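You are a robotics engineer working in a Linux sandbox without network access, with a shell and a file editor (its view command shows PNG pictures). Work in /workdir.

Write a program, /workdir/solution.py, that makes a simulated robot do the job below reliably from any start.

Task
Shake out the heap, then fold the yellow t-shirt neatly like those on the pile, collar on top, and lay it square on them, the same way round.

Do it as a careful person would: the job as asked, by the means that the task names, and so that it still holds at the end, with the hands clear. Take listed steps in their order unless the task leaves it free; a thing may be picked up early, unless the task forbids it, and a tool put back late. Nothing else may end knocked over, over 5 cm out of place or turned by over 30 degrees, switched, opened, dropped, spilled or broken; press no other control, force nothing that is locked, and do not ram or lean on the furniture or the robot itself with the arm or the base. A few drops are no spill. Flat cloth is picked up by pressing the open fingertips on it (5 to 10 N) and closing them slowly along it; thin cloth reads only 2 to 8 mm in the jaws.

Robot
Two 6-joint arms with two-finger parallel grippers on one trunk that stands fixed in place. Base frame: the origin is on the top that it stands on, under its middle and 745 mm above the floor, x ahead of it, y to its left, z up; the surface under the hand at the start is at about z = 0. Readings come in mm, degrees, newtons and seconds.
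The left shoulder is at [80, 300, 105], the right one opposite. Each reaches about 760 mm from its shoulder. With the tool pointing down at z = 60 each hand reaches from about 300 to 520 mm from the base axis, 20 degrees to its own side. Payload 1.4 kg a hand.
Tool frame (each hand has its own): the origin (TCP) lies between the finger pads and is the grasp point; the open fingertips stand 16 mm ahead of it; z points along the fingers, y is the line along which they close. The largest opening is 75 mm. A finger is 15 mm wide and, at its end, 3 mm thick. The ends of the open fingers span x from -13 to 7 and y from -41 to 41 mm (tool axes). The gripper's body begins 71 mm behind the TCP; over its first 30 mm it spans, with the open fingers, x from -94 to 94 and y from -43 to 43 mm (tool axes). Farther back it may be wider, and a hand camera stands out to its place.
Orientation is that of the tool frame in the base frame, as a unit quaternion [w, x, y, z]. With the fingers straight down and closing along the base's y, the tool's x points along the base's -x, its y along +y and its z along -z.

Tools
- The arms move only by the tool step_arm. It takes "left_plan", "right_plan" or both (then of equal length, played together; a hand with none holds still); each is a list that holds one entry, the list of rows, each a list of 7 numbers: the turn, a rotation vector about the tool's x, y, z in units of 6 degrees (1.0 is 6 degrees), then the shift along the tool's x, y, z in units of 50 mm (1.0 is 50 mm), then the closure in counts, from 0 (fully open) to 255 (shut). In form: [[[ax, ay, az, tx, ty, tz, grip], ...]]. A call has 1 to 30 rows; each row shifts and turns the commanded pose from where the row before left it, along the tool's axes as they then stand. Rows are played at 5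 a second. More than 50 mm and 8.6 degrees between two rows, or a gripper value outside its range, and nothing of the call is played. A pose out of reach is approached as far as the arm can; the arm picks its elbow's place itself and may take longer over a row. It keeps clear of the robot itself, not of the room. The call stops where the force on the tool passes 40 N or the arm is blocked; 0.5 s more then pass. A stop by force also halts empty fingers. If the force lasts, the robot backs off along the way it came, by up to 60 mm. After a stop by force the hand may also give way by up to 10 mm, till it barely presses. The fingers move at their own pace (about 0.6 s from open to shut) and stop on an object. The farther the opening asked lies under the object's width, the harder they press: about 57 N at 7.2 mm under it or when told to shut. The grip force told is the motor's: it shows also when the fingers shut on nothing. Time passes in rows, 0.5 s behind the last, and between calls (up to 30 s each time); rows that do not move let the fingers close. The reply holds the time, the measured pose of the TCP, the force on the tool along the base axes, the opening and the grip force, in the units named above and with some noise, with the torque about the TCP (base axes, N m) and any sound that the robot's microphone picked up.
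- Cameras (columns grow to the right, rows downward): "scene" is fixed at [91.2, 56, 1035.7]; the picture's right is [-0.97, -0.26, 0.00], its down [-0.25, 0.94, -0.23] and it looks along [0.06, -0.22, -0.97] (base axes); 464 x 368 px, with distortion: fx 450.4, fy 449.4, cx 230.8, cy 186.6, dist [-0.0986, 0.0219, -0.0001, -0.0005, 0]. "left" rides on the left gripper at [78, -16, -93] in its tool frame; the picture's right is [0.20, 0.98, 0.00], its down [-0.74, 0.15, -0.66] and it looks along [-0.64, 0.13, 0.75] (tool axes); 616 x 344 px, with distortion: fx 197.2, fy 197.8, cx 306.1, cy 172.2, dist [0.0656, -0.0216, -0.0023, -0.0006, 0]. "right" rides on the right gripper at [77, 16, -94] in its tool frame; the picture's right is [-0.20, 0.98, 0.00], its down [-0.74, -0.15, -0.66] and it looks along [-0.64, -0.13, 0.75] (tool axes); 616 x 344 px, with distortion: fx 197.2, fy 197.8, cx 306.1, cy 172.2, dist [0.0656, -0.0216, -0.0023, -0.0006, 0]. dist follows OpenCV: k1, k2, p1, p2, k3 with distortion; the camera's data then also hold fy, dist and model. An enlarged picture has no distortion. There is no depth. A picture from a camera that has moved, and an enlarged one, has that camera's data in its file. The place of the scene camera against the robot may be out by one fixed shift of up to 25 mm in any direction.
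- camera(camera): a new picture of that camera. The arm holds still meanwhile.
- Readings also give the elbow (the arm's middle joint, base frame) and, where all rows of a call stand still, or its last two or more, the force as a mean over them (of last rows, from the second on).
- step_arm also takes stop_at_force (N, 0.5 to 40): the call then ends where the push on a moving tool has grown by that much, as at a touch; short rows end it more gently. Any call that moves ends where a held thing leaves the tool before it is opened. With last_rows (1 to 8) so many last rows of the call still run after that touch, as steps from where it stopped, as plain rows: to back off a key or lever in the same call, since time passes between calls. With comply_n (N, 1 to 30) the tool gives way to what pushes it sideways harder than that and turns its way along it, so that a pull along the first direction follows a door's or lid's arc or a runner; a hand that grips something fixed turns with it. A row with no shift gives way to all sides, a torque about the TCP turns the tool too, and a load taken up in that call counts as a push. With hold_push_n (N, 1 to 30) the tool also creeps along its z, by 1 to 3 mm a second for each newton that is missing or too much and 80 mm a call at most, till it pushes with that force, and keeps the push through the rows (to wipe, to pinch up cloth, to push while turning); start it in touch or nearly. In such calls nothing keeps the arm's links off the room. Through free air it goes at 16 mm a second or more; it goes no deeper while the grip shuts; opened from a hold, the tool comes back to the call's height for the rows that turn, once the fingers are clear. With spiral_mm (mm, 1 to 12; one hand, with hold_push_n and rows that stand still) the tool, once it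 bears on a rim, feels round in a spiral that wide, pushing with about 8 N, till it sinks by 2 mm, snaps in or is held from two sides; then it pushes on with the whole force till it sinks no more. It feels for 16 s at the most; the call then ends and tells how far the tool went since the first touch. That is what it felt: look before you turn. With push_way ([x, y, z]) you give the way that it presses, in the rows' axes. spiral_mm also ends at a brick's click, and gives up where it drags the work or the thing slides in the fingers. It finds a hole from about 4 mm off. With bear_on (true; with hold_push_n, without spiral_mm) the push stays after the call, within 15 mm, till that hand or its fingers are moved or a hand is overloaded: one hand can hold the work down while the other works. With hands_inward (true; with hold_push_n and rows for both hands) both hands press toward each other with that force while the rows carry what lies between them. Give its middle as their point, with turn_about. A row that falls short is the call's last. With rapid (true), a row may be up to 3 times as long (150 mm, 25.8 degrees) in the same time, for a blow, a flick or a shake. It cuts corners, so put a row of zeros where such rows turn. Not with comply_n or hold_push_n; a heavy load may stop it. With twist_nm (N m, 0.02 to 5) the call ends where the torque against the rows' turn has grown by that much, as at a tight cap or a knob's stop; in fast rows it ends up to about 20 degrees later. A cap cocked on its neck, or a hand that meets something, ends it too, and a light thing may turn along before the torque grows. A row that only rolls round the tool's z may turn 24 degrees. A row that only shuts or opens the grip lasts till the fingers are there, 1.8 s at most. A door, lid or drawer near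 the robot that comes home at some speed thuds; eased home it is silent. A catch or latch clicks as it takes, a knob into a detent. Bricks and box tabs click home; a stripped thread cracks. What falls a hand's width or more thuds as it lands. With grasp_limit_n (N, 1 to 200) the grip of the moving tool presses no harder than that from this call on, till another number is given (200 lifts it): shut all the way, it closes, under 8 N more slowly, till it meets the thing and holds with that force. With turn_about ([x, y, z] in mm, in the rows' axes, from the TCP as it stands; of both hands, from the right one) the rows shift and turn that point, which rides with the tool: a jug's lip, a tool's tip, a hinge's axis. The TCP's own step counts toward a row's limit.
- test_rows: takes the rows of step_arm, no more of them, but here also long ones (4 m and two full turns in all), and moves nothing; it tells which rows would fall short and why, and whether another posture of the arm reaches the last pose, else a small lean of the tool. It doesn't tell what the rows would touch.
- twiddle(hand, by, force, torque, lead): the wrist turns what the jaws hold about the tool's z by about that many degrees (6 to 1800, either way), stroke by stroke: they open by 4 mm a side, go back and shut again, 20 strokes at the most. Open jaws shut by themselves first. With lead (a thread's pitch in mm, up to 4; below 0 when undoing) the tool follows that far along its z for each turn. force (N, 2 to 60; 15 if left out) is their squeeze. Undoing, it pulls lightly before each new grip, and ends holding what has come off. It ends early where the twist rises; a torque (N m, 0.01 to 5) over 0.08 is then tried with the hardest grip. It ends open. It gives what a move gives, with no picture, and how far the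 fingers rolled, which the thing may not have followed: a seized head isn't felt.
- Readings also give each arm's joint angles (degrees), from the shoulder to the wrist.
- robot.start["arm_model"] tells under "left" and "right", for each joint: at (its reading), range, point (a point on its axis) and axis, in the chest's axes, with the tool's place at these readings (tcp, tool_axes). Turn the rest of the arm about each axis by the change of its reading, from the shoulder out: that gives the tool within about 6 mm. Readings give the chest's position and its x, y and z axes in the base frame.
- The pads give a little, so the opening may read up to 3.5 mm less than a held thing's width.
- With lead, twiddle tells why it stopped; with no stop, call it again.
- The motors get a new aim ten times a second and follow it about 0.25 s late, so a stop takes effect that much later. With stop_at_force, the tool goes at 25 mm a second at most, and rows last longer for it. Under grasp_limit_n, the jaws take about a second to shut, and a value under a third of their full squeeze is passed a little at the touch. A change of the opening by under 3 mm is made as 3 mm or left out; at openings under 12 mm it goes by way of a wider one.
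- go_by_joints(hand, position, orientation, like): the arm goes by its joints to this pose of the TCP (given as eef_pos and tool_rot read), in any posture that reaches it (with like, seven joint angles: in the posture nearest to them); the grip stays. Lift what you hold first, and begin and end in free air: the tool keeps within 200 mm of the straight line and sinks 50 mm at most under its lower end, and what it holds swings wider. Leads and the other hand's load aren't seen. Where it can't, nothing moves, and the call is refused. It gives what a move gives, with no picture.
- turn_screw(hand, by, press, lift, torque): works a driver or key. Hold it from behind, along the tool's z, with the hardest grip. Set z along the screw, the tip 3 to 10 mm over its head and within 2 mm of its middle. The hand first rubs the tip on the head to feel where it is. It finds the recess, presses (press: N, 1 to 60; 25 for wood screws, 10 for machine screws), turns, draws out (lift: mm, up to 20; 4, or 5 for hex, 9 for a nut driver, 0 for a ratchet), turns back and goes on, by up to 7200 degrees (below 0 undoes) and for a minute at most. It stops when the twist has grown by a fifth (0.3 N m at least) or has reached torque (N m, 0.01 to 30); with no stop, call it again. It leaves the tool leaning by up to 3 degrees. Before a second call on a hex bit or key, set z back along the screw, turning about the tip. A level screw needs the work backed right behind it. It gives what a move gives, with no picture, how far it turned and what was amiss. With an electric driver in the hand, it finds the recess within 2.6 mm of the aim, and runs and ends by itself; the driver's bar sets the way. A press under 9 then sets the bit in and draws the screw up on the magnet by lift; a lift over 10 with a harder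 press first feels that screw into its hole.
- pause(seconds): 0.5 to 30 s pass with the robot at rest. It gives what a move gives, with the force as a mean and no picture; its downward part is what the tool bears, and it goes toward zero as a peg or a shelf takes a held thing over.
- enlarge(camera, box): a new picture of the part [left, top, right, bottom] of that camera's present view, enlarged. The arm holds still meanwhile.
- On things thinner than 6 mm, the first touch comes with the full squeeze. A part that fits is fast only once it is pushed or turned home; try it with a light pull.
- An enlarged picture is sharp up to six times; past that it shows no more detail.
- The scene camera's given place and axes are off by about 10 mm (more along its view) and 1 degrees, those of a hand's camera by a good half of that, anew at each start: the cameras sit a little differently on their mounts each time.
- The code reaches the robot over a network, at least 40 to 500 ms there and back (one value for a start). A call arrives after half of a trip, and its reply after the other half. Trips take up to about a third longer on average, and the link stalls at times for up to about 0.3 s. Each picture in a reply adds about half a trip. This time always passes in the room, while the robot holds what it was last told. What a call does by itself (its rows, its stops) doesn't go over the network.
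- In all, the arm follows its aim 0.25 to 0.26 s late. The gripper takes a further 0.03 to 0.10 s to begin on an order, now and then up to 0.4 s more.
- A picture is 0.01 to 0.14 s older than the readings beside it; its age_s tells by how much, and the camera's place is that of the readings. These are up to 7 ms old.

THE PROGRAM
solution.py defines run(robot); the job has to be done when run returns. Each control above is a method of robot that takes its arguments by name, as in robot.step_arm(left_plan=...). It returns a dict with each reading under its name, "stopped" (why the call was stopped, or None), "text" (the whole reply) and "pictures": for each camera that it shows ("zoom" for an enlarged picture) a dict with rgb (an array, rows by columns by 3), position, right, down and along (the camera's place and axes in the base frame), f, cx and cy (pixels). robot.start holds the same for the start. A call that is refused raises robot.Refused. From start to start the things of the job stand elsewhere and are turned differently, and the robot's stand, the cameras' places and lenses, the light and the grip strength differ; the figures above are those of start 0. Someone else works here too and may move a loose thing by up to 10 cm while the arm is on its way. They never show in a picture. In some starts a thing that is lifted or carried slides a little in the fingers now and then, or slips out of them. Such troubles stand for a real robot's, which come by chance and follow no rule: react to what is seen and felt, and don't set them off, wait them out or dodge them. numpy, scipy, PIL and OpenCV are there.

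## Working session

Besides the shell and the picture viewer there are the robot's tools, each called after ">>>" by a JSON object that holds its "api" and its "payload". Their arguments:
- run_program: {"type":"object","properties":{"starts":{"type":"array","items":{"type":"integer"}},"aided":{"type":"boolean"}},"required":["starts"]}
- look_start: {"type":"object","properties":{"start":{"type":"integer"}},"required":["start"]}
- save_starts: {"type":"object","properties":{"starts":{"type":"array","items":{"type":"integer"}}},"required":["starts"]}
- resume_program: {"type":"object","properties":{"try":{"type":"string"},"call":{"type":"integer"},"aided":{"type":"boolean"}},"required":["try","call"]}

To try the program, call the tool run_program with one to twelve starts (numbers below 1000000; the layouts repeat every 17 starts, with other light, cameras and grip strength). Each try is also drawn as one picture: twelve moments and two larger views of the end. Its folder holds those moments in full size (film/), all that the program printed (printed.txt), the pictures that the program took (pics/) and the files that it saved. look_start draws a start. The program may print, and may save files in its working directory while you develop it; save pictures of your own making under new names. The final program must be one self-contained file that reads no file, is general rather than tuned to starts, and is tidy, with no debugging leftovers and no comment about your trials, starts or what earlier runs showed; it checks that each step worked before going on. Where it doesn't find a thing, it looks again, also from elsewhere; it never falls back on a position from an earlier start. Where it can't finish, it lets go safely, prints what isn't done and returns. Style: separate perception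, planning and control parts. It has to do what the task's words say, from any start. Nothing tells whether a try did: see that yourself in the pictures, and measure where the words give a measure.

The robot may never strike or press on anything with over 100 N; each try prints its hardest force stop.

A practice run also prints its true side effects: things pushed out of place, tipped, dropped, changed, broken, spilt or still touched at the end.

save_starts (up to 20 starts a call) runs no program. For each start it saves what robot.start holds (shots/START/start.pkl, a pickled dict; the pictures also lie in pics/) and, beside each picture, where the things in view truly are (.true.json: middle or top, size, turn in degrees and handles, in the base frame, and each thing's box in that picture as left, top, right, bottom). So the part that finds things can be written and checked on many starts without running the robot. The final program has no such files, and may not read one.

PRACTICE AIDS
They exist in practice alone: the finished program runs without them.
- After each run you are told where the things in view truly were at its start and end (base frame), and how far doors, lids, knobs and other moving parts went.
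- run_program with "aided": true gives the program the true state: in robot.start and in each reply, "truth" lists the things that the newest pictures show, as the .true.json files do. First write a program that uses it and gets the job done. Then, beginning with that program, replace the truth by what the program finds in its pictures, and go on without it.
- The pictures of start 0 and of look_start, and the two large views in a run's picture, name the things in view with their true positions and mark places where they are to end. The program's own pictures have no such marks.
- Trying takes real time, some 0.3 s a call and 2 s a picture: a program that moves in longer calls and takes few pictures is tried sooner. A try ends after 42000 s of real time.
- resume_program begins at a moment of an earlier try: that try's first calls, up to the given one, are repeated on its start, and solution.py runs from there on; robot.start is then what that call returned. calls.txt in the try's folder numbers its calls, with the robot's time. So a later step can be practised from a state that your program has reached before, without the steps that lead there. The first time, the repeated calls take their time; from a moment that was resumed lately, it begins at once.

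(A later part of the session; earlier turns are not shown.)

```bash
cd /workdir; cat src/a_head.py src/g_shirt.py src/f_station.py
```

```text
"""Shake out a heaped t-shirt, fold it, and lay it on the pile of folded shirts.

Lengths are in mm and angles in degrees, in the robot's base frame.
"""
import contextlib
import itertools
import re
from typing import NamedTuple

import cv2
import numpy as np
from scipy import ndimage
from scipy.optimize import least_squares
from scipy.spatial.distance import cdist
from scipy.spatial.transform import Rotation

SIDE = {"left": 1.0, "right": -1.0}
OTHER = {"left": "right", "right": "left"}
V = {}  # DEV


class Setback(Exception):
    """A step did not have the effect that it should have had."""


class NoWay(Setback):
    """A step was not begun, because the arms cannot make it."""


class Missed(Setback):
    """The fingers came up empty, and the cloth lies as before."""


class Slipped(Setback):
    """Cloth has left the fingers that held it."""


class Untidy(Setback):
    """The cloth has not taken the shape that a fold should give it."""


class Bumped(Setback):
    """A move was stopped by force."""


def unit(v):
    v = np.asarray(v, float)
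    return v / max(np.linalg.norm(v), 1e-9)


def direction(angle):
    return np.array([np.cos(np.radians(angle)), np.sin(np.radians(angle))])


def bearing(v):
    return float(np.degrees(np.arctan2(v[1], v[0])))


def wrap(angle, period=360.0):
    return (angle + period / 2) % period - period / 2


def turned(points, angle):
    c, s = direction(angle)
    return np.asarray(points, float) @ np.array([[c, s], [-s, c]])
from b_sight import *
# =============================================================================
# Perception: the shirt's shape
# =============================================================================
# Points of a shirt are (u, v): u runs from the hem to the collar, v across from the middle.

LENGTH, HALF_WIDTH = 437.0, 159.0
HALF_OUTLINE = np.array([(0, HALF_WIDTH), (257, HALF_WIDTH), (255, 201), (333, 243), (392, 139), (426, 61), (LENGTH, 50),
                         (426, 28), (423, 0)])
FLOWER, CUFF, EDGE_HEIGHT = np.array([290.0, 0.0]), np.array([300.0, 240.0]), 3.0
SIDE_FOLD, HEM_FOLD, CROSS_FOLD, PILE_TOP = 85.0, 67.0, 210.0, 50.0
FOLDED_MIDDLE, FOLDED_SIZE = np.array([(CROSS_FOLD + LENGTH) / 2, 0.0]), np.array([LENGTH - CROSS_FOLD, 188.0])


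class Frame:
    """A place and a heading on the table."""

    def __init__(self, point, heading, local=(0.0, 0.0)):
        self.origin, self.heading = point - turned(local, heading), float(heading)

    def place(self, points):
        return self.origin + turned(points, self.heading)

    def local(self, points):
        return turned(np.asarray(points) - self.origin, -self.heading)

    def way(self, local):
        return unit(turned(local, self.heading))


def fold_line(u):
    """The v of a side's fold: inside the pile's edge, and more so at the hem, since the cloth spreads when it is turned over."""
    return np.interp(u, [0, 280], [HEM_FOLD, SIDE_FOLD])


def pattern(sides=(), start=0.0, end=LENGTH, line=fold_line):
    """Points round a shirt whose `sides` (1, -1) are folded in, and of which u = `start` to `end` is left."""
    mask = np.zeros((500, 460), np.uint8)
    cv2.fillPoly(mask, [(np.vstack([HALF_OUTLINE, HALF_OUTLINE[::-1] * [1, -1]]) + [10, 250]).astype(np.int32)], 1)
    mask[:, :int(start) + 10] = mask[:, int(end) + 11:] = 0
    for side in sides:
        mask[(np.arange(500)[:, None] - 250) * side > line(np.arange(460) - 10)] = 0
    return cv2.findContours(mask, cv2.RETR_EXTERNAL, cv2.CHAIN_APPROX_NONE)[0][0][::8, 0] - [10.0, 250.0]


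FOLDED = pattern((1, -1), CROSS_FOLD)
PILED = FOLDED_MIDDLE + 0.96 * (pattern((1, -1), CROSS_FOLD, line=lambda u: FOLDED_SIZE[1] / 2 + 0 * u) - FOLDED_MIDDLE)
SKIRT = pattern()[pattern()[:, 0] < 220]


def match(patch, points, guess, shift=80, turn=25, pivot=None):
    """The frame near `guess` that lays a pattern's points on the outline, and the share of them that lie on it."""
    middle = points.mean(0) if pivot is None else pivot
    steps = np.arange(-shift, shift + 1, 10.0)
    places = guess.place(middle) + np.stack(np.meshgrid(steps, steps), -1).reshape(-1, 2)
    trials = []
    for heading in guess.heading + np.arange(-turn, turn + 1, 5.0):
        laid = places[:, None] + turned(points - middle, heading)
        score = np.where(lookup(patch.seen, laid), np.exp(-(lookup(patch.inside, laid) / 12)**2), 0.5).mean(1)
        trials.append((score.max(), *places[score.argmax()], heading))

    def misses(values):
        cells = Frame(values[:2], values[2], middle).place(shown) - MAP_ORIGIN
        return ndimage.map_coordinates(patch.inside, cells.T, float, order=1, mode="nearest")

    values = np.array(max(trials)[1:])
    shown = points[lookup(patch.seen, Frame(values[:2], values[2], middle).place(points))]
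    if len(shown) < len(points) / 4:
        return guess, 0.0
    values = least_squares(misses, values, loss="cauchy", f_scale=6.0, x_scale=[3.0, 3.0, 1.0]).x
    return Frame(values[:2], wrap(values[2]), middle), float((abs(misses(values)) < 10).mean())


def has_seam(cloth, frame):
    """Whether a darker line runs along the edge that the frame takes for the hem."""
    edge = np.array([cloth.edge(frame.place([0, v]), frame.way([-1, 0]), 3.0, 25.0) for v in range(-130, 131, 10)])
    points = edge[:, None, None] + turned(np.stack(np.meshgrid(range(2, 32), range(-4, 5, 2)), -1), frame.heading)
    green = cv2.GaussianBlur(cloth.rgb[..., 1].astype(np.float32), (0, 0), 0.8)
    shade = ndimage.map_coordinates(green, np.moveaxis(points - MAP_ORIGIN, -1, 0), order=1).mean(1)
    dips = np.minimum(shade[:, :-8], shade[:, 8:]) / np.maximum(shade[:, 4:-4], 1) - 1
    return np.median(ndimage.maximum_filter1d(dips, 3, axis=1), 0).max() > 0.04


def find_skirt(cloth, guess):
    """The frame of a shirt whose hem and lower flanks lie flat, or None."""
    found = [match(cloth, SKIRT, guess, 40, 10)]
    found += [match(cloth, SKIRT, Frame(cloth.centre, heading, SKIRT.mean(0)), 180, 45) for heading in range(0, 360, 90)]
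    found = [(frame, fit) for frame, fit in found if fit > 0.7 and lookup(cloth.inside, frame.place(SKIRT.mean(0))) > 40]
    return max(found, key=lambda one: one[1] + 0.35 * has_seam(cloth, one[0]))[0] if found else None


def without_corner(points, side):
    return points[(points[:, 0] > 180) | (points[:, 1] * side < 0)]


def lies_spread(cloth, frame, side):
    """Whether the hem's corner and the sleeve on that side lie spread out, as far as they are seen."""
    points = frame.place(np.array([(22, HALF_WIDTH - 27), (80, HALF_WIDTH - 21), (305, 190)]) * [1, side])
    return ((lookup(cloth.inside, points) > 0) | ~lookup(cloth.seen, points)).all()


def flat_edge(cloth, frame):
    """Points on the outline of the shirt's lower part, which lies flat, and the outward directions there."""
    outline = ndimage.gaussian_filter1d(cloth.outline, 2, axis=0, mode="wrap")
    (u, v), chosen = frame.local(outline).T, ndimage.minimum_filter1d(lookup(cloth.seen, outline), 20, mode="wrap")
    hem, flank = (abs(u) < 15) & (abs(v) < HALF_WIDTH - 15), (abs(abs(v) - HALF_WIDTH) < 12) & (u > 15) & (u < 160)
    chosen = np.flatnonzero(chosen & (hem | flank))[::6]
    outward = turned(np.where(hem[:, None], [-1, 0], np.sign(v)[:, None] * [0, 1]), frame.heading)
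    return at_height(outline[chosen], EDGE_HEIGHT), at_height(outward[chosen], 0.0)


def patch_in(view, colour, z):
    """The area and the middle of the patch of that colour, taken to lie at height z."""
    try:
        top = Cloth([TableMap([view], z)], colour)
    except Setback:
        return 0.0, None
    return top.area, top.centre


def folded_frame(top, guess=None):
    """The frame of a folded shirt that lies face up, by its outline and its print or a guess, and how well it fits."""
    if top.flower is not None:
        return match(top, PILED, Frame(top.flower, 0.0, FLOWER), 10, 180, FLOWER)
    if guess is None:
        raise Setback("the print of the folded shirt does not show")
    return match(top, PILED, Frame(top.centre, guess.heading, FOLDED_MIDDLE), 20, 30)


def margins(top, pile):
    """By how much a shirt reaches beyond the pile's fold, first flank, collar and second flank."""
    low, high = np.percentile(pile.local(top.outline), [2, 98], axis=0) - np.percentile(PILED, [2, 98], axis=0)
    return np.r_[-low, high]
from d_calib import *
from e_arms import *
from i_plans import *
# =============================================================================
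# Control: looking and calibrating
# =============================================================================

GLANCES = ((380, 320, 90, 40), (360, 310, 105, 45), (380, 280, 45, 20))
SPOTS = ((385, 250, None), (370, 250, -90), (460, 240, 0), (470, 180, None), (430, 110, 80), (480, -40, -40),
         (320, -130, 30), (270, 30, -20), (380, 20, -90))


class Station:
    """The robot's senses and its basic moves."""

    def __init__(self, robot):
        self.robot = robot
        self.arms = Arms(robot)
        self.cell = self.arms.cell
        self.calibration = Calibration(View(robot.start["pictures"]["scene"]))

    def travel(self, targets, height=130.0, opening=None):
        """Brings empty hands to new poses over the top of what lies on the table."""
        for more in (0.0, 60.0):
            legs = self.cell.route(self.arms.now, targets, height + more)
            if legs is None:
                break
            with contextlib.suppress(Bumped):
                for paths in legs:
                    self.arms.play(paths, opening)
                return
        raise NoWay(f"no clear path for the {' and '.join(targets)} hand")

    def rise(self, hands, height=60.0):
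        """Moves the hands straight up, or down if the height is below 0, as far as there is room."""
        for share in (1.0, 0.6, 0.3):
            with contextlib.suppress(NoWay):
                return self.arms.move({hand: [self.arms.now[hand] + share * height * UP] for hand in hands}, pace=20.0)

    def park(self, hands=tuple(SIDE)):
        away = {hand: park_pose(hand) for hand in hands if abs(self.arms.now[hand] - park_pose(hand)).max() > 25}
        if away:
            self.travel(away)

    def stand_clear(self, hand):
        """Takes both hands away from the pile while it stands before this one."""
        self.travel({hand: pose([300, 480 * SIDE[hand]], 170, 40 * SIDE[hand], 20), OTHER[hand]: park_pose(OTHER[hand])}, 170)

    def withdraw(self):
        self.travel({hand: park_pose(hand) + 100 * (side == self.cell.open_side) * UP for hand, side in SIDE.items()}, 170,
                    dict.fromkeys(SIDE, OPEN))

    def other_arm(self, hand):
        return self.cell.obstacle(OTHER[hand], self.arms.now[OTHER[hand]])

    def picture(self, camera):
        return self.robot.camera(camera=camera)["pictures"][camera]

    def scene(self):
        return self.calibration.scene_view(self.picture("scene"))

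    def zoom(self, scene, middle, scale):
        half = scene.size / scale / 2
        middle = np.clip(middle, half, scene.size - half)
        box = [int(round(v)) for v in (*(middle - half), *(middle + half))]
        return self.calibration.scene_view(self.robot.enlarge(camera="scene", box=box)["pictures"]["zoom"])

    def hand_view(self, hand):
        return self.calibration.hand_view(self.picture(hand), hand, self.arms.read(hand), self.arms.gap(hand))

    def view_from_above(self, hand, point, radius=PILE_RADIUS):
        for target in viewing_poses(self.cell, hand, point, radius, self.other_arm(hand)):
            with contextlib.suppress(NoWay):
                self.travel({hand: target}, 190, {hand: 0.0})
                return self.hand_view(hand)
        raise NoWay("the hand's camera cannot get over what it should see")

    def scene_map(self, colour, z, scale=3.2):
        """The level z, from the scene picture and enlarged tiles of the shirt of that colour."""
        scene = self.scene()
        pixels = scene.pixels(at_height(Cloth([TableMap([scene], z)], colour).outline, z))
        low, high = np.maximum(pixels.min(0) - 6, 0), np.minimum(pixels.max(0) + 6, scene.size)
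        counts = np.ceil((high - low) / (scene.size / scale - 3)).astype(int)
        tiles = [self.zoom(scene, low + (high - low) * (np.array(tile) + 0.5) / counts, scale) for tile in np.ndindex(*counts)]
        return TableMap([scene, *tiles], z)

    def look(self, z=4.0):
        """The yellow shirt on the table; a hand's camera shows what the scene camera's view cuts off."""
        self.park()
        maps = [self.scene_map(yellow, z)]
        cloth = Cloth(maps)
        for _ in range(2):
            cut = cloth.outline[largest_patch(~lookup(cloth.seen, cloth.outline))]
            if len(cut) < 25:
                break
            point = cut.mean(0) + 30 * unit(cut.mean(0) - cloth.centre)
            hand = "left" if point[1] + 100 * self.cell.open_side > 0 else "right"
            with contextlib.suppress(NoWay):
                maps.append(TableMap([self.view_from_above(hand, point, 70.0)], z))
                cloth = Cloth(maps)
                self.park()
        return cloth

    def look_at_pile(self, hand, place, colour, z):
        """The top shirt of the pile near a place; that hand's camera shows what the scene camera cannot."""
        maps, rim = [], place + PILE_RADIUS * direction(np.arange(0, 360, 30)).T
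        if abs(place[1]) < 380:
            with contextlib.suppress(Setback):
                self.stand_clear(hand)
                maps.append(self.scene_map(colour, z))
        if not maps or not lookup(maps[0].seen, rim).all():
            maps.append(TableMap([self.view_from_above(hand, place)], z))
        return Cloth(maps, colour)

    def spot_pile(self):
        """Glances to both sides with the hand cameras; gives the hand on the pile's side and about where the pile is."""
        for x, y, spin, way in GLANCES:
            self.travel({hand: np.array([x, y * side, 150, spin * side, *(60 * direction(way * side))])
                         for hand, side in SIDE.items()})
            found = {hand: patch_in(View(self.picture(hand)), pink, PILE_TOP + 20) for hand in SIDE}
            self.robot.note('spotted', found)  # DEV
            hand = max(found, key=lambda hand: found[hand][0])
            if found[hand][0] > 3000:
                way = found[hand][1] - foot(hand)
                return hand, foot(hand) + np.clip(np.linalg.norm(way), 300, 400) * unit(way)
        raise Setback("the pile is nowhere to be seen")

    def touch_table(self, hand):
        """Lowers the shut fingers until they meet the table."""
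        above = self.arms.now[hand] - (tips_of(self.arms.now[hand])[2] - 34) * UP
        if self.arms.now[hand][2] > above[2] + 10:
            self.arms.move({hand: [above]}, pace=20.0, firm=[0])
        self.arms.play({hand: above - np.linspace(0, tips_of(above)[2] + 16, 12)[:, None] * UP}, stop_at_force=6)
        tcp, axes = self.arms.read(hand)
        if self.arms.reading["stopped"] and tcp[2] + FINGERTIP * axes[2, 2] < 30:
            self.calibration.add_touch(hand, (tcp, axes))

    def sight_fingertips(self, hand, scene):
        tool, tip = self.arms.read(hand), tips_of(self.arms.now[hand])
        if scene.shows(tip, 4):
            zoom = self.zoom(scene, scene.pixels(tip), 4.5)
            pixel = find_fingertips(zoom, *tool)
            if pixel is not None:
                self.calibration.add_sighting(hand, tool, zoom.rays(pixel)[0])

    def calibrate(self, pile):
        """Shows the fingertips to the scene camera and touches the table with them, clear of shirt and pile."""
        self.park()
        scene = self.scene()
        cloth = Cloth([TableMap([scene])])
        for hand, side in SIDE.items():
            for x, y, way in SPOTS:
                spot = np.array([x, y * side])
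                bare = lookup(cloth.inside, spot) < -85
                tip = np.array([*spot, (36.0 if way is None else 70.0) if bare else 150.0])
                if way is None:
                    target = on_tips(pose(spot, tip[2], bearing(spot - foot(hand)), 6.0)) if bare else None
                else:
                    target = showing_pose(self.cell, hand, tip, way * side, scene.position, self.other_arm(hand))
                if target is None:
                    continue
                balls = self.cell.obstacle(hand, target)[0]
                over = np.maximum(lookup(cloth.inside, balls) + 30, PILE_RADIUS - np.linalg.norm(balls[:, :2] - pile, axis=1))
                if bare and ((balls[:, 2] - BALL_RADII < 100) & (over + BALL_RADII > 0))[:-1].any():
                    bare, target = False, target + (150.0 - tip[2]) * UP
                with contextlib.suppress(Setback):
                    self.travel({hand: target}, opening={hand: 0.0})
                    if way is not None:
                        self.sight_fingertips(hand, scene)
                    if bare:
                        self.touch_table(hand)
            self.park([hand])
        self.calibration.fit()
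        self.arms.set_offsets(self.calibration.offsets)

    def survey(self, cloth, frame, count):
        """Betters the calibration by looking at the shirt's flat edge with the hands' cameras."""
        points, outward = flat_edge(cloth, frame)
        if len(points) < 25:
            return
        shots = {hand: [] for hand in SIDE}
        for hand in SIDE:
            for target in survey_poses(self.cell, hand, self.arms.now, points, outward, count):
                with contextlib.suppress(NoWay):
                    self.travel({hand: target}, 90, {hand: OPEN})
                    shots[hand].append((self.arms.read(hand), self.picture(hand)))
            self.park([hand])
        self.calibration.add_survey(shots, points, outward)
        self.arms.set_offsets(self.calibration.offsets)
        self.robot.keep('state', self.cell.offsets, self.calibration.values)  # DEV
        self.robot.note('survey', [len(e) for e in self.calibration.evidence.values()], self.calibration.values * Calibration.SPREAD)  # DEV
```

```bash
cd /workdir; cat src/c_reach.py src/dev.py
```

```text
from g_shirt import *
# =============================================================================
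# Planning: the arms' reach and paths
# =============================================================================
# A pose is (x, y, z, spin, lean_x, lean_y): the tool points down, is spun about the
# vertical, and is then leant so that the fingers point towards (lean_x, lean_y).

UPPER_ARM, FOREARM, FOREARM_OFFSET, WRIST_LINK = 264.0, 245.0, 60.0, 74.0
TOOL_LENGTH, TOOL_OFFSET, FINGERTIP, OPEN, EMPTY_GAP = 166.3, 44.0, 16.0, 75.0, 0.4
SHOULDER_HEIGHT, SHOULDER_OFFSET = 105.0, 20.0
JOINT_LIMITS = np.array([[-140.0, -60.0, 0.0, -85.5, -78.0, -115.0], [140.0, 115.0, 170.0, 85.5, 78.0, 115.0]])
UP = np.array([0.0, 0.0, 1.0, 0.0, 0.0, 0.0])
LEAN_STEP = 6.0
LEANS = np.stack(np.meshgrid(*[np.arange(-120.0, 121.0, LEAN_STEP)] * 2, indexing="ij"), -1)


def foot(hand):
    return np.array([60.0, 300.0 * SIDE[hand]])


def pose(xy, z, spin, tilt=0.0):
    """A pose whose fingers close along a level line, tilted about that line."""
    return np.array([xy[0], xy[1], z, spin, *(tilt * direction(spin))])


def tool_axes(poses):
    poses = np.asarray(poses, float)
    flat = poses.reshape(-1, 6)
    spin = np.radians(flat[:, 3])
    down = np.zeros((len(flat), 3, 3))
    down[:, 0, 0], down[:, 1, 0] = -np.cos(spin), -np.sin(spin)
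    down[:, 0, 1], down[:, 1, 1] = -np.sin(spin), np.cos(spin)
    down[:, 2, 2] = -1.0
    lean = Rotation.from_rotvec(np.c_[flat[:, 5], -flat[:, 4], np.zeros(len(flat))], degrees=True)
    return (lean.as_matrix() @ down).reshape(poses.shape[:-1] + (3, 3))


def on_tips(poses):
    """The poses moved back so that the fingertips, not the TCP, are at their points."""
    poses = np.array(poses, float)
    axes = tool_axes(poses)
    poses[..., :3] -= FINGERTIP * axes[..., 2]
    poses[..., 2] += 5.5 * abs(axes[..., 2, 0])
    return poses


def tips_of(poses):
    return poses[..., :3] + FINGERTIP * tool_axes(poses)[..., 2]


def stroked(poses, shift, cant):
    """The poses with their fingertips shifted along the line of closing, and canted farther that way."""
    line, poses = direction(poses[..., 3] + 90).T, poses.copy()
    poses[..., :2] += (shift - FINGERTIP * np.radians(cant)) * line
    poses[..., 4:] += cant * line
    return poses


def obliquity(skew):
    """How much longer a stroke has to be that is turned by that angle."""
    return 1 / np.maximum(abs(np.cos(np.radians(skew))), 0.75)


def pose_from_axes(position, axes, near_spin):
    lean = unit(axes[:2, 2]) * np.degrees(np.arccos(np.clip(-axes[2, 2], -1, 1)))
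    down = Rotation.from_rotvec([-lean[1], lean[0], 0.0], degrees=True).as_matrix() @ axes
    return np.array([*position, near_spin + wrap(bearing(-down[:2, 0]) - near_spin), *lean])


def dot(a, b):
    return np.einsum("...i,...i", a, b)


def arm_plane(swing):
    """The level directions along and across the arm, and a function for the directions in its plane."""
    out = np.stack([np.cos(swing), np.sin(swing), np.zeros_like(swing)], -1)
    across = np.stack([-out[..., 1], out[..., 0], out[..., 2]], -1)
    return out, across, lambda angle: np.sin(angle)[..., None] * out + np.cos(angle)[..., None] * UP[:3]


def joint_angles(hand, tcp, axes):
    """Inverse kinematics: the six joint angles in radians, and the room left to full stretch and to the arm's axis."""
    x, y, z = axes[..., 0], axes[..., 1], axes[..., 2]
    rel = tcp - TOOL_OFFSET * x - TOOL_LENGTH * z - [*foot(hand), SHOULDER_HEIGHT]
    swing = np.arctan2(rel[..., 1], rel[..., 0])
    out, across, ray = arm_plane(swing)
    pitch = np.arctan2(-z[..., 2], dot(z, out))
    radius = np.hypot(rel[..., 0], rel[..., 1])
    r, h = radius - SHOULDER_OFFSET - WRIST_LINK * np.cos(pitch), rel[..., 2] + WRIST_LINK * np.sin(pitch)
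    span, fore = np.hypot(r, h), np.hypot(FOREARM, FOREARM_OFFSET)
    bend = np.arccos(np.clip((span**2 - UPPER_ARM**2 - fore**2) / (2 * UPPER_ARM * fore), -1, 1))
    shoulder = np.arctan2(r, h) - np.arctan2(fore * np.sin(bend), UPPER_ARM + fore * np.cos(bend))
    elbow = bend + np.arctan2(FOREARM_OFFSET, FOREARM)
    back = ray(pitch)
    angles = [swing, shoulder, elbow, pitch - shoulder - elbow + np.pi / 2, np.arcsin(np.clip(dot(z, across), -1, 1)),
              np.arctan2(dot(y, back), -dot(x, back))]
    return np.stack(angles, -1), np.minimum((UPPER_ARM + fore - 5 - span) / 2, (radius - 70) / 4)


def linkage(hand, angles):
    """Forward kinematics: the TCP, the tool's axes, and the centres of balls that cover the arm."""
    swing, shoulder, elbow, nod, yaw, roll = np.moveaxis(angles, -1, 0)
    out, across, ray = arm_plane(swing)
    base = np.array([*foot(hand), SHOULDER_HEIGHT])
    joint = base + SHOULDER_OFFSET * out + UPPER_ARM * ray(shoulder)
    along, ahead, back = ray(shoulder + elbow), ray(shoulder + elbow + nod), ray(shoulder + elbow + nod - np.pi / 2)
    bar = joint + FOREARM_OFFSET * ray(shoulder + elbow - np.pi / 2)
    wrist = bar + FOREARM * along + WRIST_LINK * ahead
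    yaw, roll = yaw[..., None], roll[..., None]
    z, aside = np.cos(yaw) * ahead + np.sin(yaw) * across, np.cos(yaw) * across - np.sin(yaw) * ahead
    x, y = np.sin(roll) * aside - np.cos(roll) * back, np.cos(roll) * aside + np.sin(roll) * back
    tcp = wrist + TOOL_OFFSET * x + TOOL_LENGTH * z
    balls = [joint, bar + 54 * along, bar + 140 * along, bar + FOREARM * along, wrist + 65 * back, wrist,
             tcp - TOOL_OFFSET * x - 100 * z, tcp + 78 * x - 16 * SIDE[hand] * y - 93 * z, tcp - 20 * x - 45 * z,
             (base + joint) / 2]
    return tcp, np.stack([x, y, z], -1), np.stack(balls, -2)


def offset_tool(hand, tcp, axes, offsets):
    """Where the tool is when each joint is turned on by its offset."""
    angles = joint_angles(hand, tcp, axes)[0]
    moved, turned_axes, _ = linkage(hand, angles + offsets)
    return tcp + moved - linkage(hand, angles)[0], turned_axes


BALL_RADII = np.array([57.0, 50.0, 42.0, 48.0, 44.0, 40.0, 58.0, 30.0, 38.0, 48.0])
ARM_GAP = 22.0
HAND_BALLS, HAND_RADII, CAMERA_BALL = slice(6, 9), np.array([60.0, 30.0, 55.0]), 7


def resample(path, ticks):
    return np.stack([np.interp(ticks, np.arange(len(path)), column) for column in path.T], 1)


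class Cell:
    """The space that the arms keep to: off the wall ahead, the mast, and the wall and shelf at the sides."""
    FRONT, BACK, FLANK = 630.0, -170.0, 425.0
    EAVES, HEADROOM = 188.0, np.array([400.0, 377.0, 370.0, 364.0, 356.0, 356.0, 340.0, 372.0, 360.0, 400.0])

    def __init__(self):
        self.open_side, self.pile = 0.0, None
        self.offsets = {hand: np.zeros(6) for hand in SIDE}

    def clearance(self, hand, balls):
        x, y, z = balls[..., 0], balls[..., 1], balls[..., 2]
        aside = np.where(y * self.open_side > 0, 0.0, abs(y)) + BALL_RADII
        room = np.minimum.reduce([
            self.FRONT - x - BALL_RADII, x - BALL_RADII - self.BACK, self.FLANK - aside,
            np.maximum(self.EAVES - aside, self.HEADROOM - z), np.hypot(x, y) - BALL_RADII - 35.0, z - BALL_RADII + 8.0])
        if self.pile:
            beside = np.maximum(abs(self.pile.local(balls[..., :2]) - FOLDED_MIDDLE) - FOLDED_SIZE / 2, 0)
            room = np.minimum(room, np.hypot(np.linalg.norm(beside, axis=-1), np.maximum(z - PILE_TOP, 0)) - BALL_RADII + 4.0)
        grip = balls[..., HAND_BALLS, :]
        x, y, z = grip[..., 0], grip[..., 1], grip[..., 2]
        base = np.array([*foot(hand), 105.0])
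        upper = balls[..., :1, :] - base
        share = np.clip(((grip - base) * upper).sum(-1) / (upper**2).sum(-1), 0, 1)
        beyond_plate = np.maximum(abs(np.stack([x, abs(y), z], -1) - [60.0, 300.0, 0.0]) - [36.0, 100.0, 20.0], 0)
        own = np.minimum.reduce([
            np.linalg.norm(grip - base - share[..., None] * upper, axis=-1) - 72.0,
            np.hypot(np.hypot(x - 60.0, abs(y) - 300.0), np.maximum(z - 105.0, 0)) - 76.0,
            np.linalg.norm(beyond_plate, axis=-1) - 38.0,
            np.hypot(np.maximum(np.hypot(x, y) - 55.0, 0), np.maximum(z - 30.0, 0)) - 35.0]) - HAND_RADII
        return np.minimum(room.min(-1), own.min(-1))

    def strain(self, hand, poses, other=None):
        """0 where a pose is comfortable, 1 at the edge of what is allowed, and more beyond it."""
        angles, room = joint_angles(hand, poses[..., :3], tool_axes(poses))
        motors = np.degrees(angles - self.offsets[hand])
        room = np.minimum(room, np.minimum(motors - JOINT_LIMITS[0], JOINT_LIMITS[1] - motors).min(-1))
        balls = linkage(hand, angles)[2]
        gap = self.clearance(hand, balls)
        if other is not None:
            centres, radii = other
            square = ((balls**2).sum(-1)[..., None] + (centres**2).sum(-1)[..., None, :]
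                      - 2 * balls @ np.swapaxes(centres, -1, -2))
            between = np.sqrt(np.maximum(square, 0)) - BALL_RADII[:, None] - radii
            gap = np.minimum(gap, between.min((-1, -2)) - ARM_GAP)
        return np.maximum(np.maximum(1 - room / 5.0, 1 - gap / 10.0), 0.0)

    @staticmethod
    def obstacle(hand, poses):
        return linkage(hand, joint_angles(hand, poses[..., :3], tool_axes(poses))[0])[2], BALL_RADII

    def choices(self, hand, tip, spin, slack=(0, 0), cants=(0.0,), lean=(0.0, 0.0), stroke=(0.0, 0.0)):
        """Poses with the fingertips at a point that can also make a stroke along the line of closing.

        Gives pairs of poses, before and after that, and their costs, cheapest first. A cant raises one of the fingers.
        """
        heading = bearing(tip[:2] - foot(hand))
        spins, tilt, cant = np.reshape(np.meshgrid(spin + np.arange(min(slack), max(slack) + 1, 9), range(-52, 45, 8), cants), (3, -1))
        leans = tilt * direction(spins) + cant * direction(spins + 90)
        poses = on_tips(np.c_[np.tile(tip, (len(spins), 1)), spins, leans.T])
        pairs = np.stack([poses, stroked(poses, stroke[0] * obliquity(spins - spin)[:, None], stroke[1]) - 4 * UP], 1)
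        strain = self.strain(hand, pairs).max(1)
        cost = (4 * strain**2 + 1.5 * np.minimum(self.strain(hand, pairs[:, 1] + 70 * UP), 1) + ((spins - spin) / 27)**2
                + ((poses[:, 4:] - lean)**2).sum(1) / 40**2 + ((spins - heading) / 110)**2)
        order = [k for k in np.argsort(cost) if strain[k] < 0.85 and abs(spins[k] - heading) < 160]
        return pairs[order], cost[order]

    def gaps(self, lefts, rights):
        """The gap between the arms for each pose of the left hand with each pose of the right one."""
        others = self.obstacle("right", rights)[0].reshape(-1, 3)
        return np.array([(cdist(balls, others).reshape(len(balls), len(rights), -1) - BALL_RADII[:, None, None] - BALL_RADII)
                         .min((0, 2)) for balls in self.obstacle("left", lefts)[0]])

    def matches(self, choices, now):
        """Ways to pick one pose for each hand with the arms clear of each other, as (cost, poses), cheapest first."""
        both = {hand: choices.get(hand, (np.tile(now[hand], (1, 2, 1)), np.zeros(1))) for hand in SIDE}
        (lefts, left_cost), (rights, right_cost) = both.values()
        if not len(lefts) or not len(rights):
            return []
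        gap = np.minimum(*(self.gaps(lefts[:, k], rights[:, k]) for k in (0, 1)))
        cost = np.where(gap > ARM_GAP + 3, left_cost[:, None] + right_cost + np.maximum(2.5 - gap / 20, 0), np.inf)
        best = zip(*np.unravel_index(np.argsort(cost, axis=None)[:40], cost.shape))
        return [(cost[i, j], {hand: both[hand][0][k, 0] for hand, k in zip(SIDE, (i, j)) if hand in choices})
                for i, j in best if np.isfinite(cost[i, j])]

    def lean_path(self, hand, path, firm, other):
        """Leans the tool along a path as little as is needed; `firm` marks poses to be kept as they are."""
        if self.strain(hand, path, other).max() < 0.7:
            return path
        shape = LEANS.shape[:2]
        effort = (LEANS**2).sum(-1) / 900.0
        steps = [(i, j) for i in (-1, 0, 1) for j in (-1, 0, 1)]
        pinned = np.flatnonzero(firm)
        total, trace = np.zeros(shape), []
        for k, p in enumerate(path):
            trial = np.broadcast_to(p, shape + (6,)).copy()
            trial[..., 4:] += LEANS
            usable = abs(LEANS).max(-1) <= LEAN_STEP * abs(pinned - k).min()
            usable &= (np.linalg.norm(trial[..., 4:], axis=-1) < 112) & (trial[..., 4:] @ unit(p[:2] - foot(hand)) > -45)
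            usable |= effort == 0
            strain = self.strain(hand, trial[usable], (other[0][k], other[1]))
            cost = np.full(shape, 1e9)
            cost[usable] = effort[usable] + 10 * strain**2 + 300 * np.maximum(strain - 0.8, 0)
            padded = np.pad(total, 1, constant_values=1e12)
            options = np.stack([padded[1 + i:1 + i + shape[0], 1 + j:1 + j + shape[1]] + 1.0 * (i * i + j * j)
                                for i, j in steps])
            trace.append(options.argmin(0))
            total = cost + options.min(0)
        node, leans = np.unravel_index(total.argmin(), shape), []
        for came in trace[::-1]:
            leans.append(LEANS[node])
            node = tuple(np.add(node, steps[came[node]]))
        rough, smooth = path.copy(), path.copy()
        rough[:, 4:] += leans[::-1]
        smooth[:, 4:] += ndimage.gaussian_filter1d(np.array(leans[::-1]), 1.2, axis=0, mode="nearest")
        fine = (self.strain(hand, smooth, other) < np.maximum(self.strain(hand, rough, other), 0.8)) & ~firm
        return np.where(fine[:, None], smooth, rough)

    def worst_strain(self, now, paths):
        """The highest strain on the paths, not counting a strain that they start with and ease."""
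        worst = 0.0
        for hand, path in paths.items():
            strain = self.strain(hand, path, self.obstacle(OTHER[hand], paths.get(OTHER[hand], now[OTHER[hand]])))
            eased = np.flatnonzero(strain <= 0.9)
            worst = max(worst, strain[eased[0] if len(eased) else -1:].max(), 2 * (strain.max() - max(strain[0], 0.5)))
        return worst

    def plan(self, now, keys, firm_keys=(), step=16.0):
        """Fine paths through each moving hand's key poses, where the keys lie on them, and their worst strain."""
        keys = {hand: np.vstack([now[hand], *way]) for hand, way in keys.items()}
        counts = np.ceil(np.maximum(spacing(keys, step, step / 2), 1e-3))
        marks = np.r_[0, np.cumsum(counts)].astype(int)
        ticks = np.arange(marks[-1] + 1)
        firm = np.isin(ticks, [0, *marks[1:][list(firm_keys)]])
        paths = {hand: np.tile(now[hand], (len(ticks), 1)) for hand in SIDE}
        for hand, way in keys.items():
            paths[hand] = resample(way, np.interp(ticks, marks, np.arange(len(marks))))
        order = sorted(keys, key=lambda hand: SIDE[hand] * self.open_side)
        for hand in order:
            other = paths[OTHER[hand]]
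            first_of_two = len(order) == 2 and hand == order[0]
            obstacle = (other[:, None, :3], np.array([55.0])) if first_of_two else self.obstacle(OTHER[hand], other)
            paths[hand] = self.lean_path(hand, paths[hand], firm, obstacle)
        if len(order) == 2 and self.worst_strain(now, paths) > 1.0:
            for hand in order:
                paths[hand] = self.lean_path(hand, paths[hand], firm, self.obstacle(OTHER[hand], paths[OTHER[hand]]))
        paths = {hand: paths[hand] for hand in keys}
        return paths, marks, self.worst_strain(now, paths)

    def caution(self, now, paths):
        """For each step of the paths, 0 where the arms are far apart, rising to 1 where they pass closely."""
        left, right = (self.obstacle(hand, paths.get(hand, now[hand][None]))[0] for hand in SIDE)
        gap = (np.linalg.norm(left[:, :, None] - right[:, None], axis=-1) - BALL_RADII[:, None] - BALL_RADII).min((1, 2))
        return np.interp(np.minimum(gap[1:], gap[:-1]), [ARM_GAP + 10, ARM_GAP + 45], [1, 0])

    def rows(self, now, keys, firm_keys, pace, turn_pace):
        """Clear paths with one pose a row, or None. `pace` is in mm a row: one value, or one for each key."""
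        for step in (16.0, 7.0):
            paths, marks, strain = self.plan(now, keys, firm_keys, step)
            if strain <= 1.0:
                break
        else:
            return None
        least = self.caution(now, paths) * spacing(paths, 32.0, 10.0)
        for slowing in (1.0, 0.6, 0.35):
            ticks = [0.0]
            for first, last, speed in zip(marks, marks[1:], np.broadcast_to(pace, len(marks) - 1)):
                part = {hand: path[first:last + 1] for hand, path in paths.items()}
                length = np.r_[0, np.cumsum(np.maximum(spacing(part, speed, turn_pace), least[first:last]) + 1e-9)] / slowing
                ticks += list(first + np.interp(np.linspace(0, length[-1], max(int(length[-1] + 0.95), 1) + 1)[1:],
                                                length, np.arange(len(length))))
            coarse = {hand: resample(path, ticks) for hand, path in paths.items()}
            between = {hand: resample(path, np.arange(0, len(path) - 0.9, 0.25)) for hand, path in coarse.items()}
            if self.worst_strain(now, between) <= 1.1:
                return coarse
        return paths

    def hop(self, now, targets, height, detour):
        keys = {}
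        for hand, target in targets.items():
            first, last = (p + max(height - p[2], 0.0) * UP for p in (now[hand], target))
            middle = (first + last) / 2
            middle[:2] += detour * ([420.0, 130.0 * SIDE[hand]] - middle[:2])
            keys[hand] = [first, middle, last, target]
        fresh = [k for k in range(4) if k == 3 or (detour or k != 1) and any(
            abs(way[k] - (way[3] if k else now[hand])).max() > 1 for hand, way in keys.items())]
        return self.rows(now, {hand: [way[k] for k in fresh] for hand, way in keys.items()}, [-1], 85.0, 20.0)

    def route(self, now, targets, height):
        """Legs that bring empty hands to their targets, together or one after the other, or None."""
        for level, detour in ((height, 0.0), (0.7 * height, 0.0), (height, 1.0), (0.7 * height, 0.7), (0.0, 0.0), (0.0, 0.7)):
            paths = self.hop(now, targets, level, detour)
            if paths is not None:
                return [paths]
        for hand in targets if len(targets) == 2 else ():
            first = self.route(now, {hand: targets[hand]}, height)
            second = first and self.route({**now, hand: targets[hand]}, {OTHER[hand]: targets[OTHER[hand]]}, height)
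            if second:
                return first + second
        return None


def spacing(paths, pace, turn_pace):
    """How many rows each step of these simultaneous paths takes."""
    steps = np.array([np.diff(path, axis=0) for path in paths.values()])
    return np.maximum(np.linalg.norm(steps[..., :3], axis=-1) / pace,
                      np.linalg.norm(steps[..., 3:], axis=-1) / turn_pace).max(0)
import os,time,json,pickle,sys,traceback
import numpy as np
np.set_printoptions(precision=1,suppress=True,linewidth=220)
def start_no():
    import re
    return int(re.search(r'start(\d+)',os.getcwd()).group(1))
class Log:
    """wraps robot: logs every call to log.txt"""
    def __init__(s,robot):
        s._r=robot; s.start=robot.start; s.Refused=robot.Refused; s.t0=time.time(); s.n=0; s.f=open('log.txt','w'); s.truth=robot.start.get('truth'); s.recs=open('recs.pkl','wb')
    def note(s,*a):
        print('#',*a,file=s.f,flush=True)
    def keep(s,*a):
        with open('keep.pkl','ab') as f: pickle.dump((s.n,)+a,f)
    def show(s,name,rgb,marks=(),lines=()):
        import cv2
        name=name or s.name
        im=np.ascontiguousarray(rgb[120:,420:1380][::-1,::-1,::-1]); cv2.imwrite(f'map_{s.n:03d}_{name}.png',im)
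        with open('maps.pkl','ab') as f: pickle.dump((f'map_{s.n:03d}_{name}.png',marks,lines,s.truth),f)
    probing=False; name='x'; stage='0'
    def trace(s): s.note(traceback.format_exc())
    def job(s,J):
        import b_sight
        s.scene_probe=lambda name: s.show('p'+s.stage,b_sight.TableMap([J.station.scene()]).rgb); dry(J)
    def things(s): return things(s)
    def close_ups(s,J,name='above'):
        import cv2,j_job as j
        c=J.pile.place(j.FOLDED_MIDDLE); h=J.pile_hand
        try:
            v=J.station.view_from_above(h,c,125.); s.keep('view',name,v)
            cv2.imwrite(f'probe_6_{name}.jpg',v.rgb[...,::-1]); name=='above' and J.station.stand_clear(h)
        except j.Setback: pass
    def probe(s,name,hands,scene=False):
        if not s.probing or s.stage=='1': return
        import cv2
        for h in hands:
            im=s.camera(camera=h)['pictures'][h]['rgb']; cv2.imwrite(f'probe_{s.stage}_{name}_{h}.jpg',im[...,::-1])
        if scene: s.scene_probe(name)
    def __getattr__(s,name):
        fn=getattr(s._r,name)
        def call(**kw):
            r=fn(**kw); s.n+=1
            o=f"{s.n} {name} real={time.time()-s.t0:.0f} t={r.get('time_s')} "+' '.join(f'{k}={len(v[0]) if k.endswith("plan") else v}' for k,v in kw.items())
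            for h in ('left','right'):
                if h+'_plan' in kw and h+'_eef_pos' in r:
                    o+=f" | {h[0]} {np.round(r[h+'_eef_pos'],1).tolist()} F={np.round(r[h+'_contact_force']).astype(int).tolist()} gap={r[h+'_finger_gap']}"
            if r.get('stopped'): o+=' STOP '+r['stopped'][:90]
            ex=[l for l in r['text'].split('\n') if not l.startswith(('left_','right_','left joints','right joints','hardest','stops so','chest','time_s','taken','stopped')) and 'times' not in l]
            if ex: o+=' TEXT '+'; '.join(ex)
            if r.get('truth') and r.get('pictures'):
                s.truth=r['truth']
                for t in r['truth']:
                    if 'yellow' in t['name']: o+=f" TRUE own={np.array(t['own_corners']).astype(int).tolist()} neck={np.array(t['neck']).astype(int).tolist()} open={t['lies_open']} top={t['top_z']}"
            print(o,file=s.f,flush=True)
            pickle.dump((s.n,name,kw,{k:v for k,v in r.items() if k!='pictures'}),s.recs); s.recs.flush()
            return r
        return call
    def shirt(s):
        return [t for t in s.truth if 'yellow' in t['name']][0]
def guarded(fn):
    def run(robot):
        r=Log(robot)
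        try: fn(r)
        except Exception: r.note(traceback.format_exc())
        print(' '*2500)
    return run
def stream(f):
    f=open(f,'rb'); o=[]
    while True:
        try:o.append(pickle.load(f))
        except EOFError: return o
def dry(J):
    """in a dry run, the looks give a made-up shirt near the expected place"""
    if 'tmp' not in os.getcwd(): return
    sys.path.insert(0,'/workdir/tmp'); import lm,j_job as j
    rng=np.random.default_rng(start_no()); g=lm.side_of(start_no())
    t=[t for t in J.station.robot.start['truth'] if 'pink' in t['name']] or [dict(centre=[55,583],yaw=-104)]; home=j.Frame(np.array(t[0]['centre'][:2]),t[0]['yaw']+90,j.FOLDED_MIDDLE)
    flips=[0]
    def jog(F,k=1): return j.Frame(F.place([200,0])+rng.normal(0,8*k,2),F.heading+rng.normal(0,2.5*k),[200,0])
    def locate(points,guess,*a):
        name=J.station.robot.name; J.shape=points; flips[0]+=name=='flank'
        J.station.park(); J.frame=jog(guess,.2 if a else 1); J.cloth=lm.synth(j.pattern() if name=='flank' else j.pattern(end=295) if points is j.SKIRT else points if np.ptp(points[:,0])<350 else j.pattern([k for k in (1,-1) if (points[:,1]*k).max()<120]),J.frame,name=='hem' and (g>0)^(flips[0]%2==1)); J.station.robot.note('located',name); J.fit=.95; return .95
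    def see_top(place):
        abs(place[1])<380 and J.station.stand_clear(J.pile_hand); (abs(place[1])>380 or start_no()%2) and J.station.view_from_above(J.pile_hand,place); return lm.synth(j.FOLDED,jog(J.pile,.3) if J.pile else home,True)
    J.station.robot.scene_probe=lambda n:0; j.match=lambda c,p,guess,*a:(jog(guess,.4),.9); j.find_skirt=lambda c,f:f
    J.locate=locate; J.see_top=see_top; j.Cloth.has_left=lambda *a:False; j.Calibration.add_survey=lambda *a:0
    import f_station; j.patch_in=f_station.patch_in=lambda v,*a:(2e4*(v.position[1]*g>0),home.place(j.FOLDED_MIDDLE))
def things(robot):
    return [(t['name'][7:10],*t['centre'][:2],t.get('yaw',t.get('top_z'))) for t in robot.truth or []]
```

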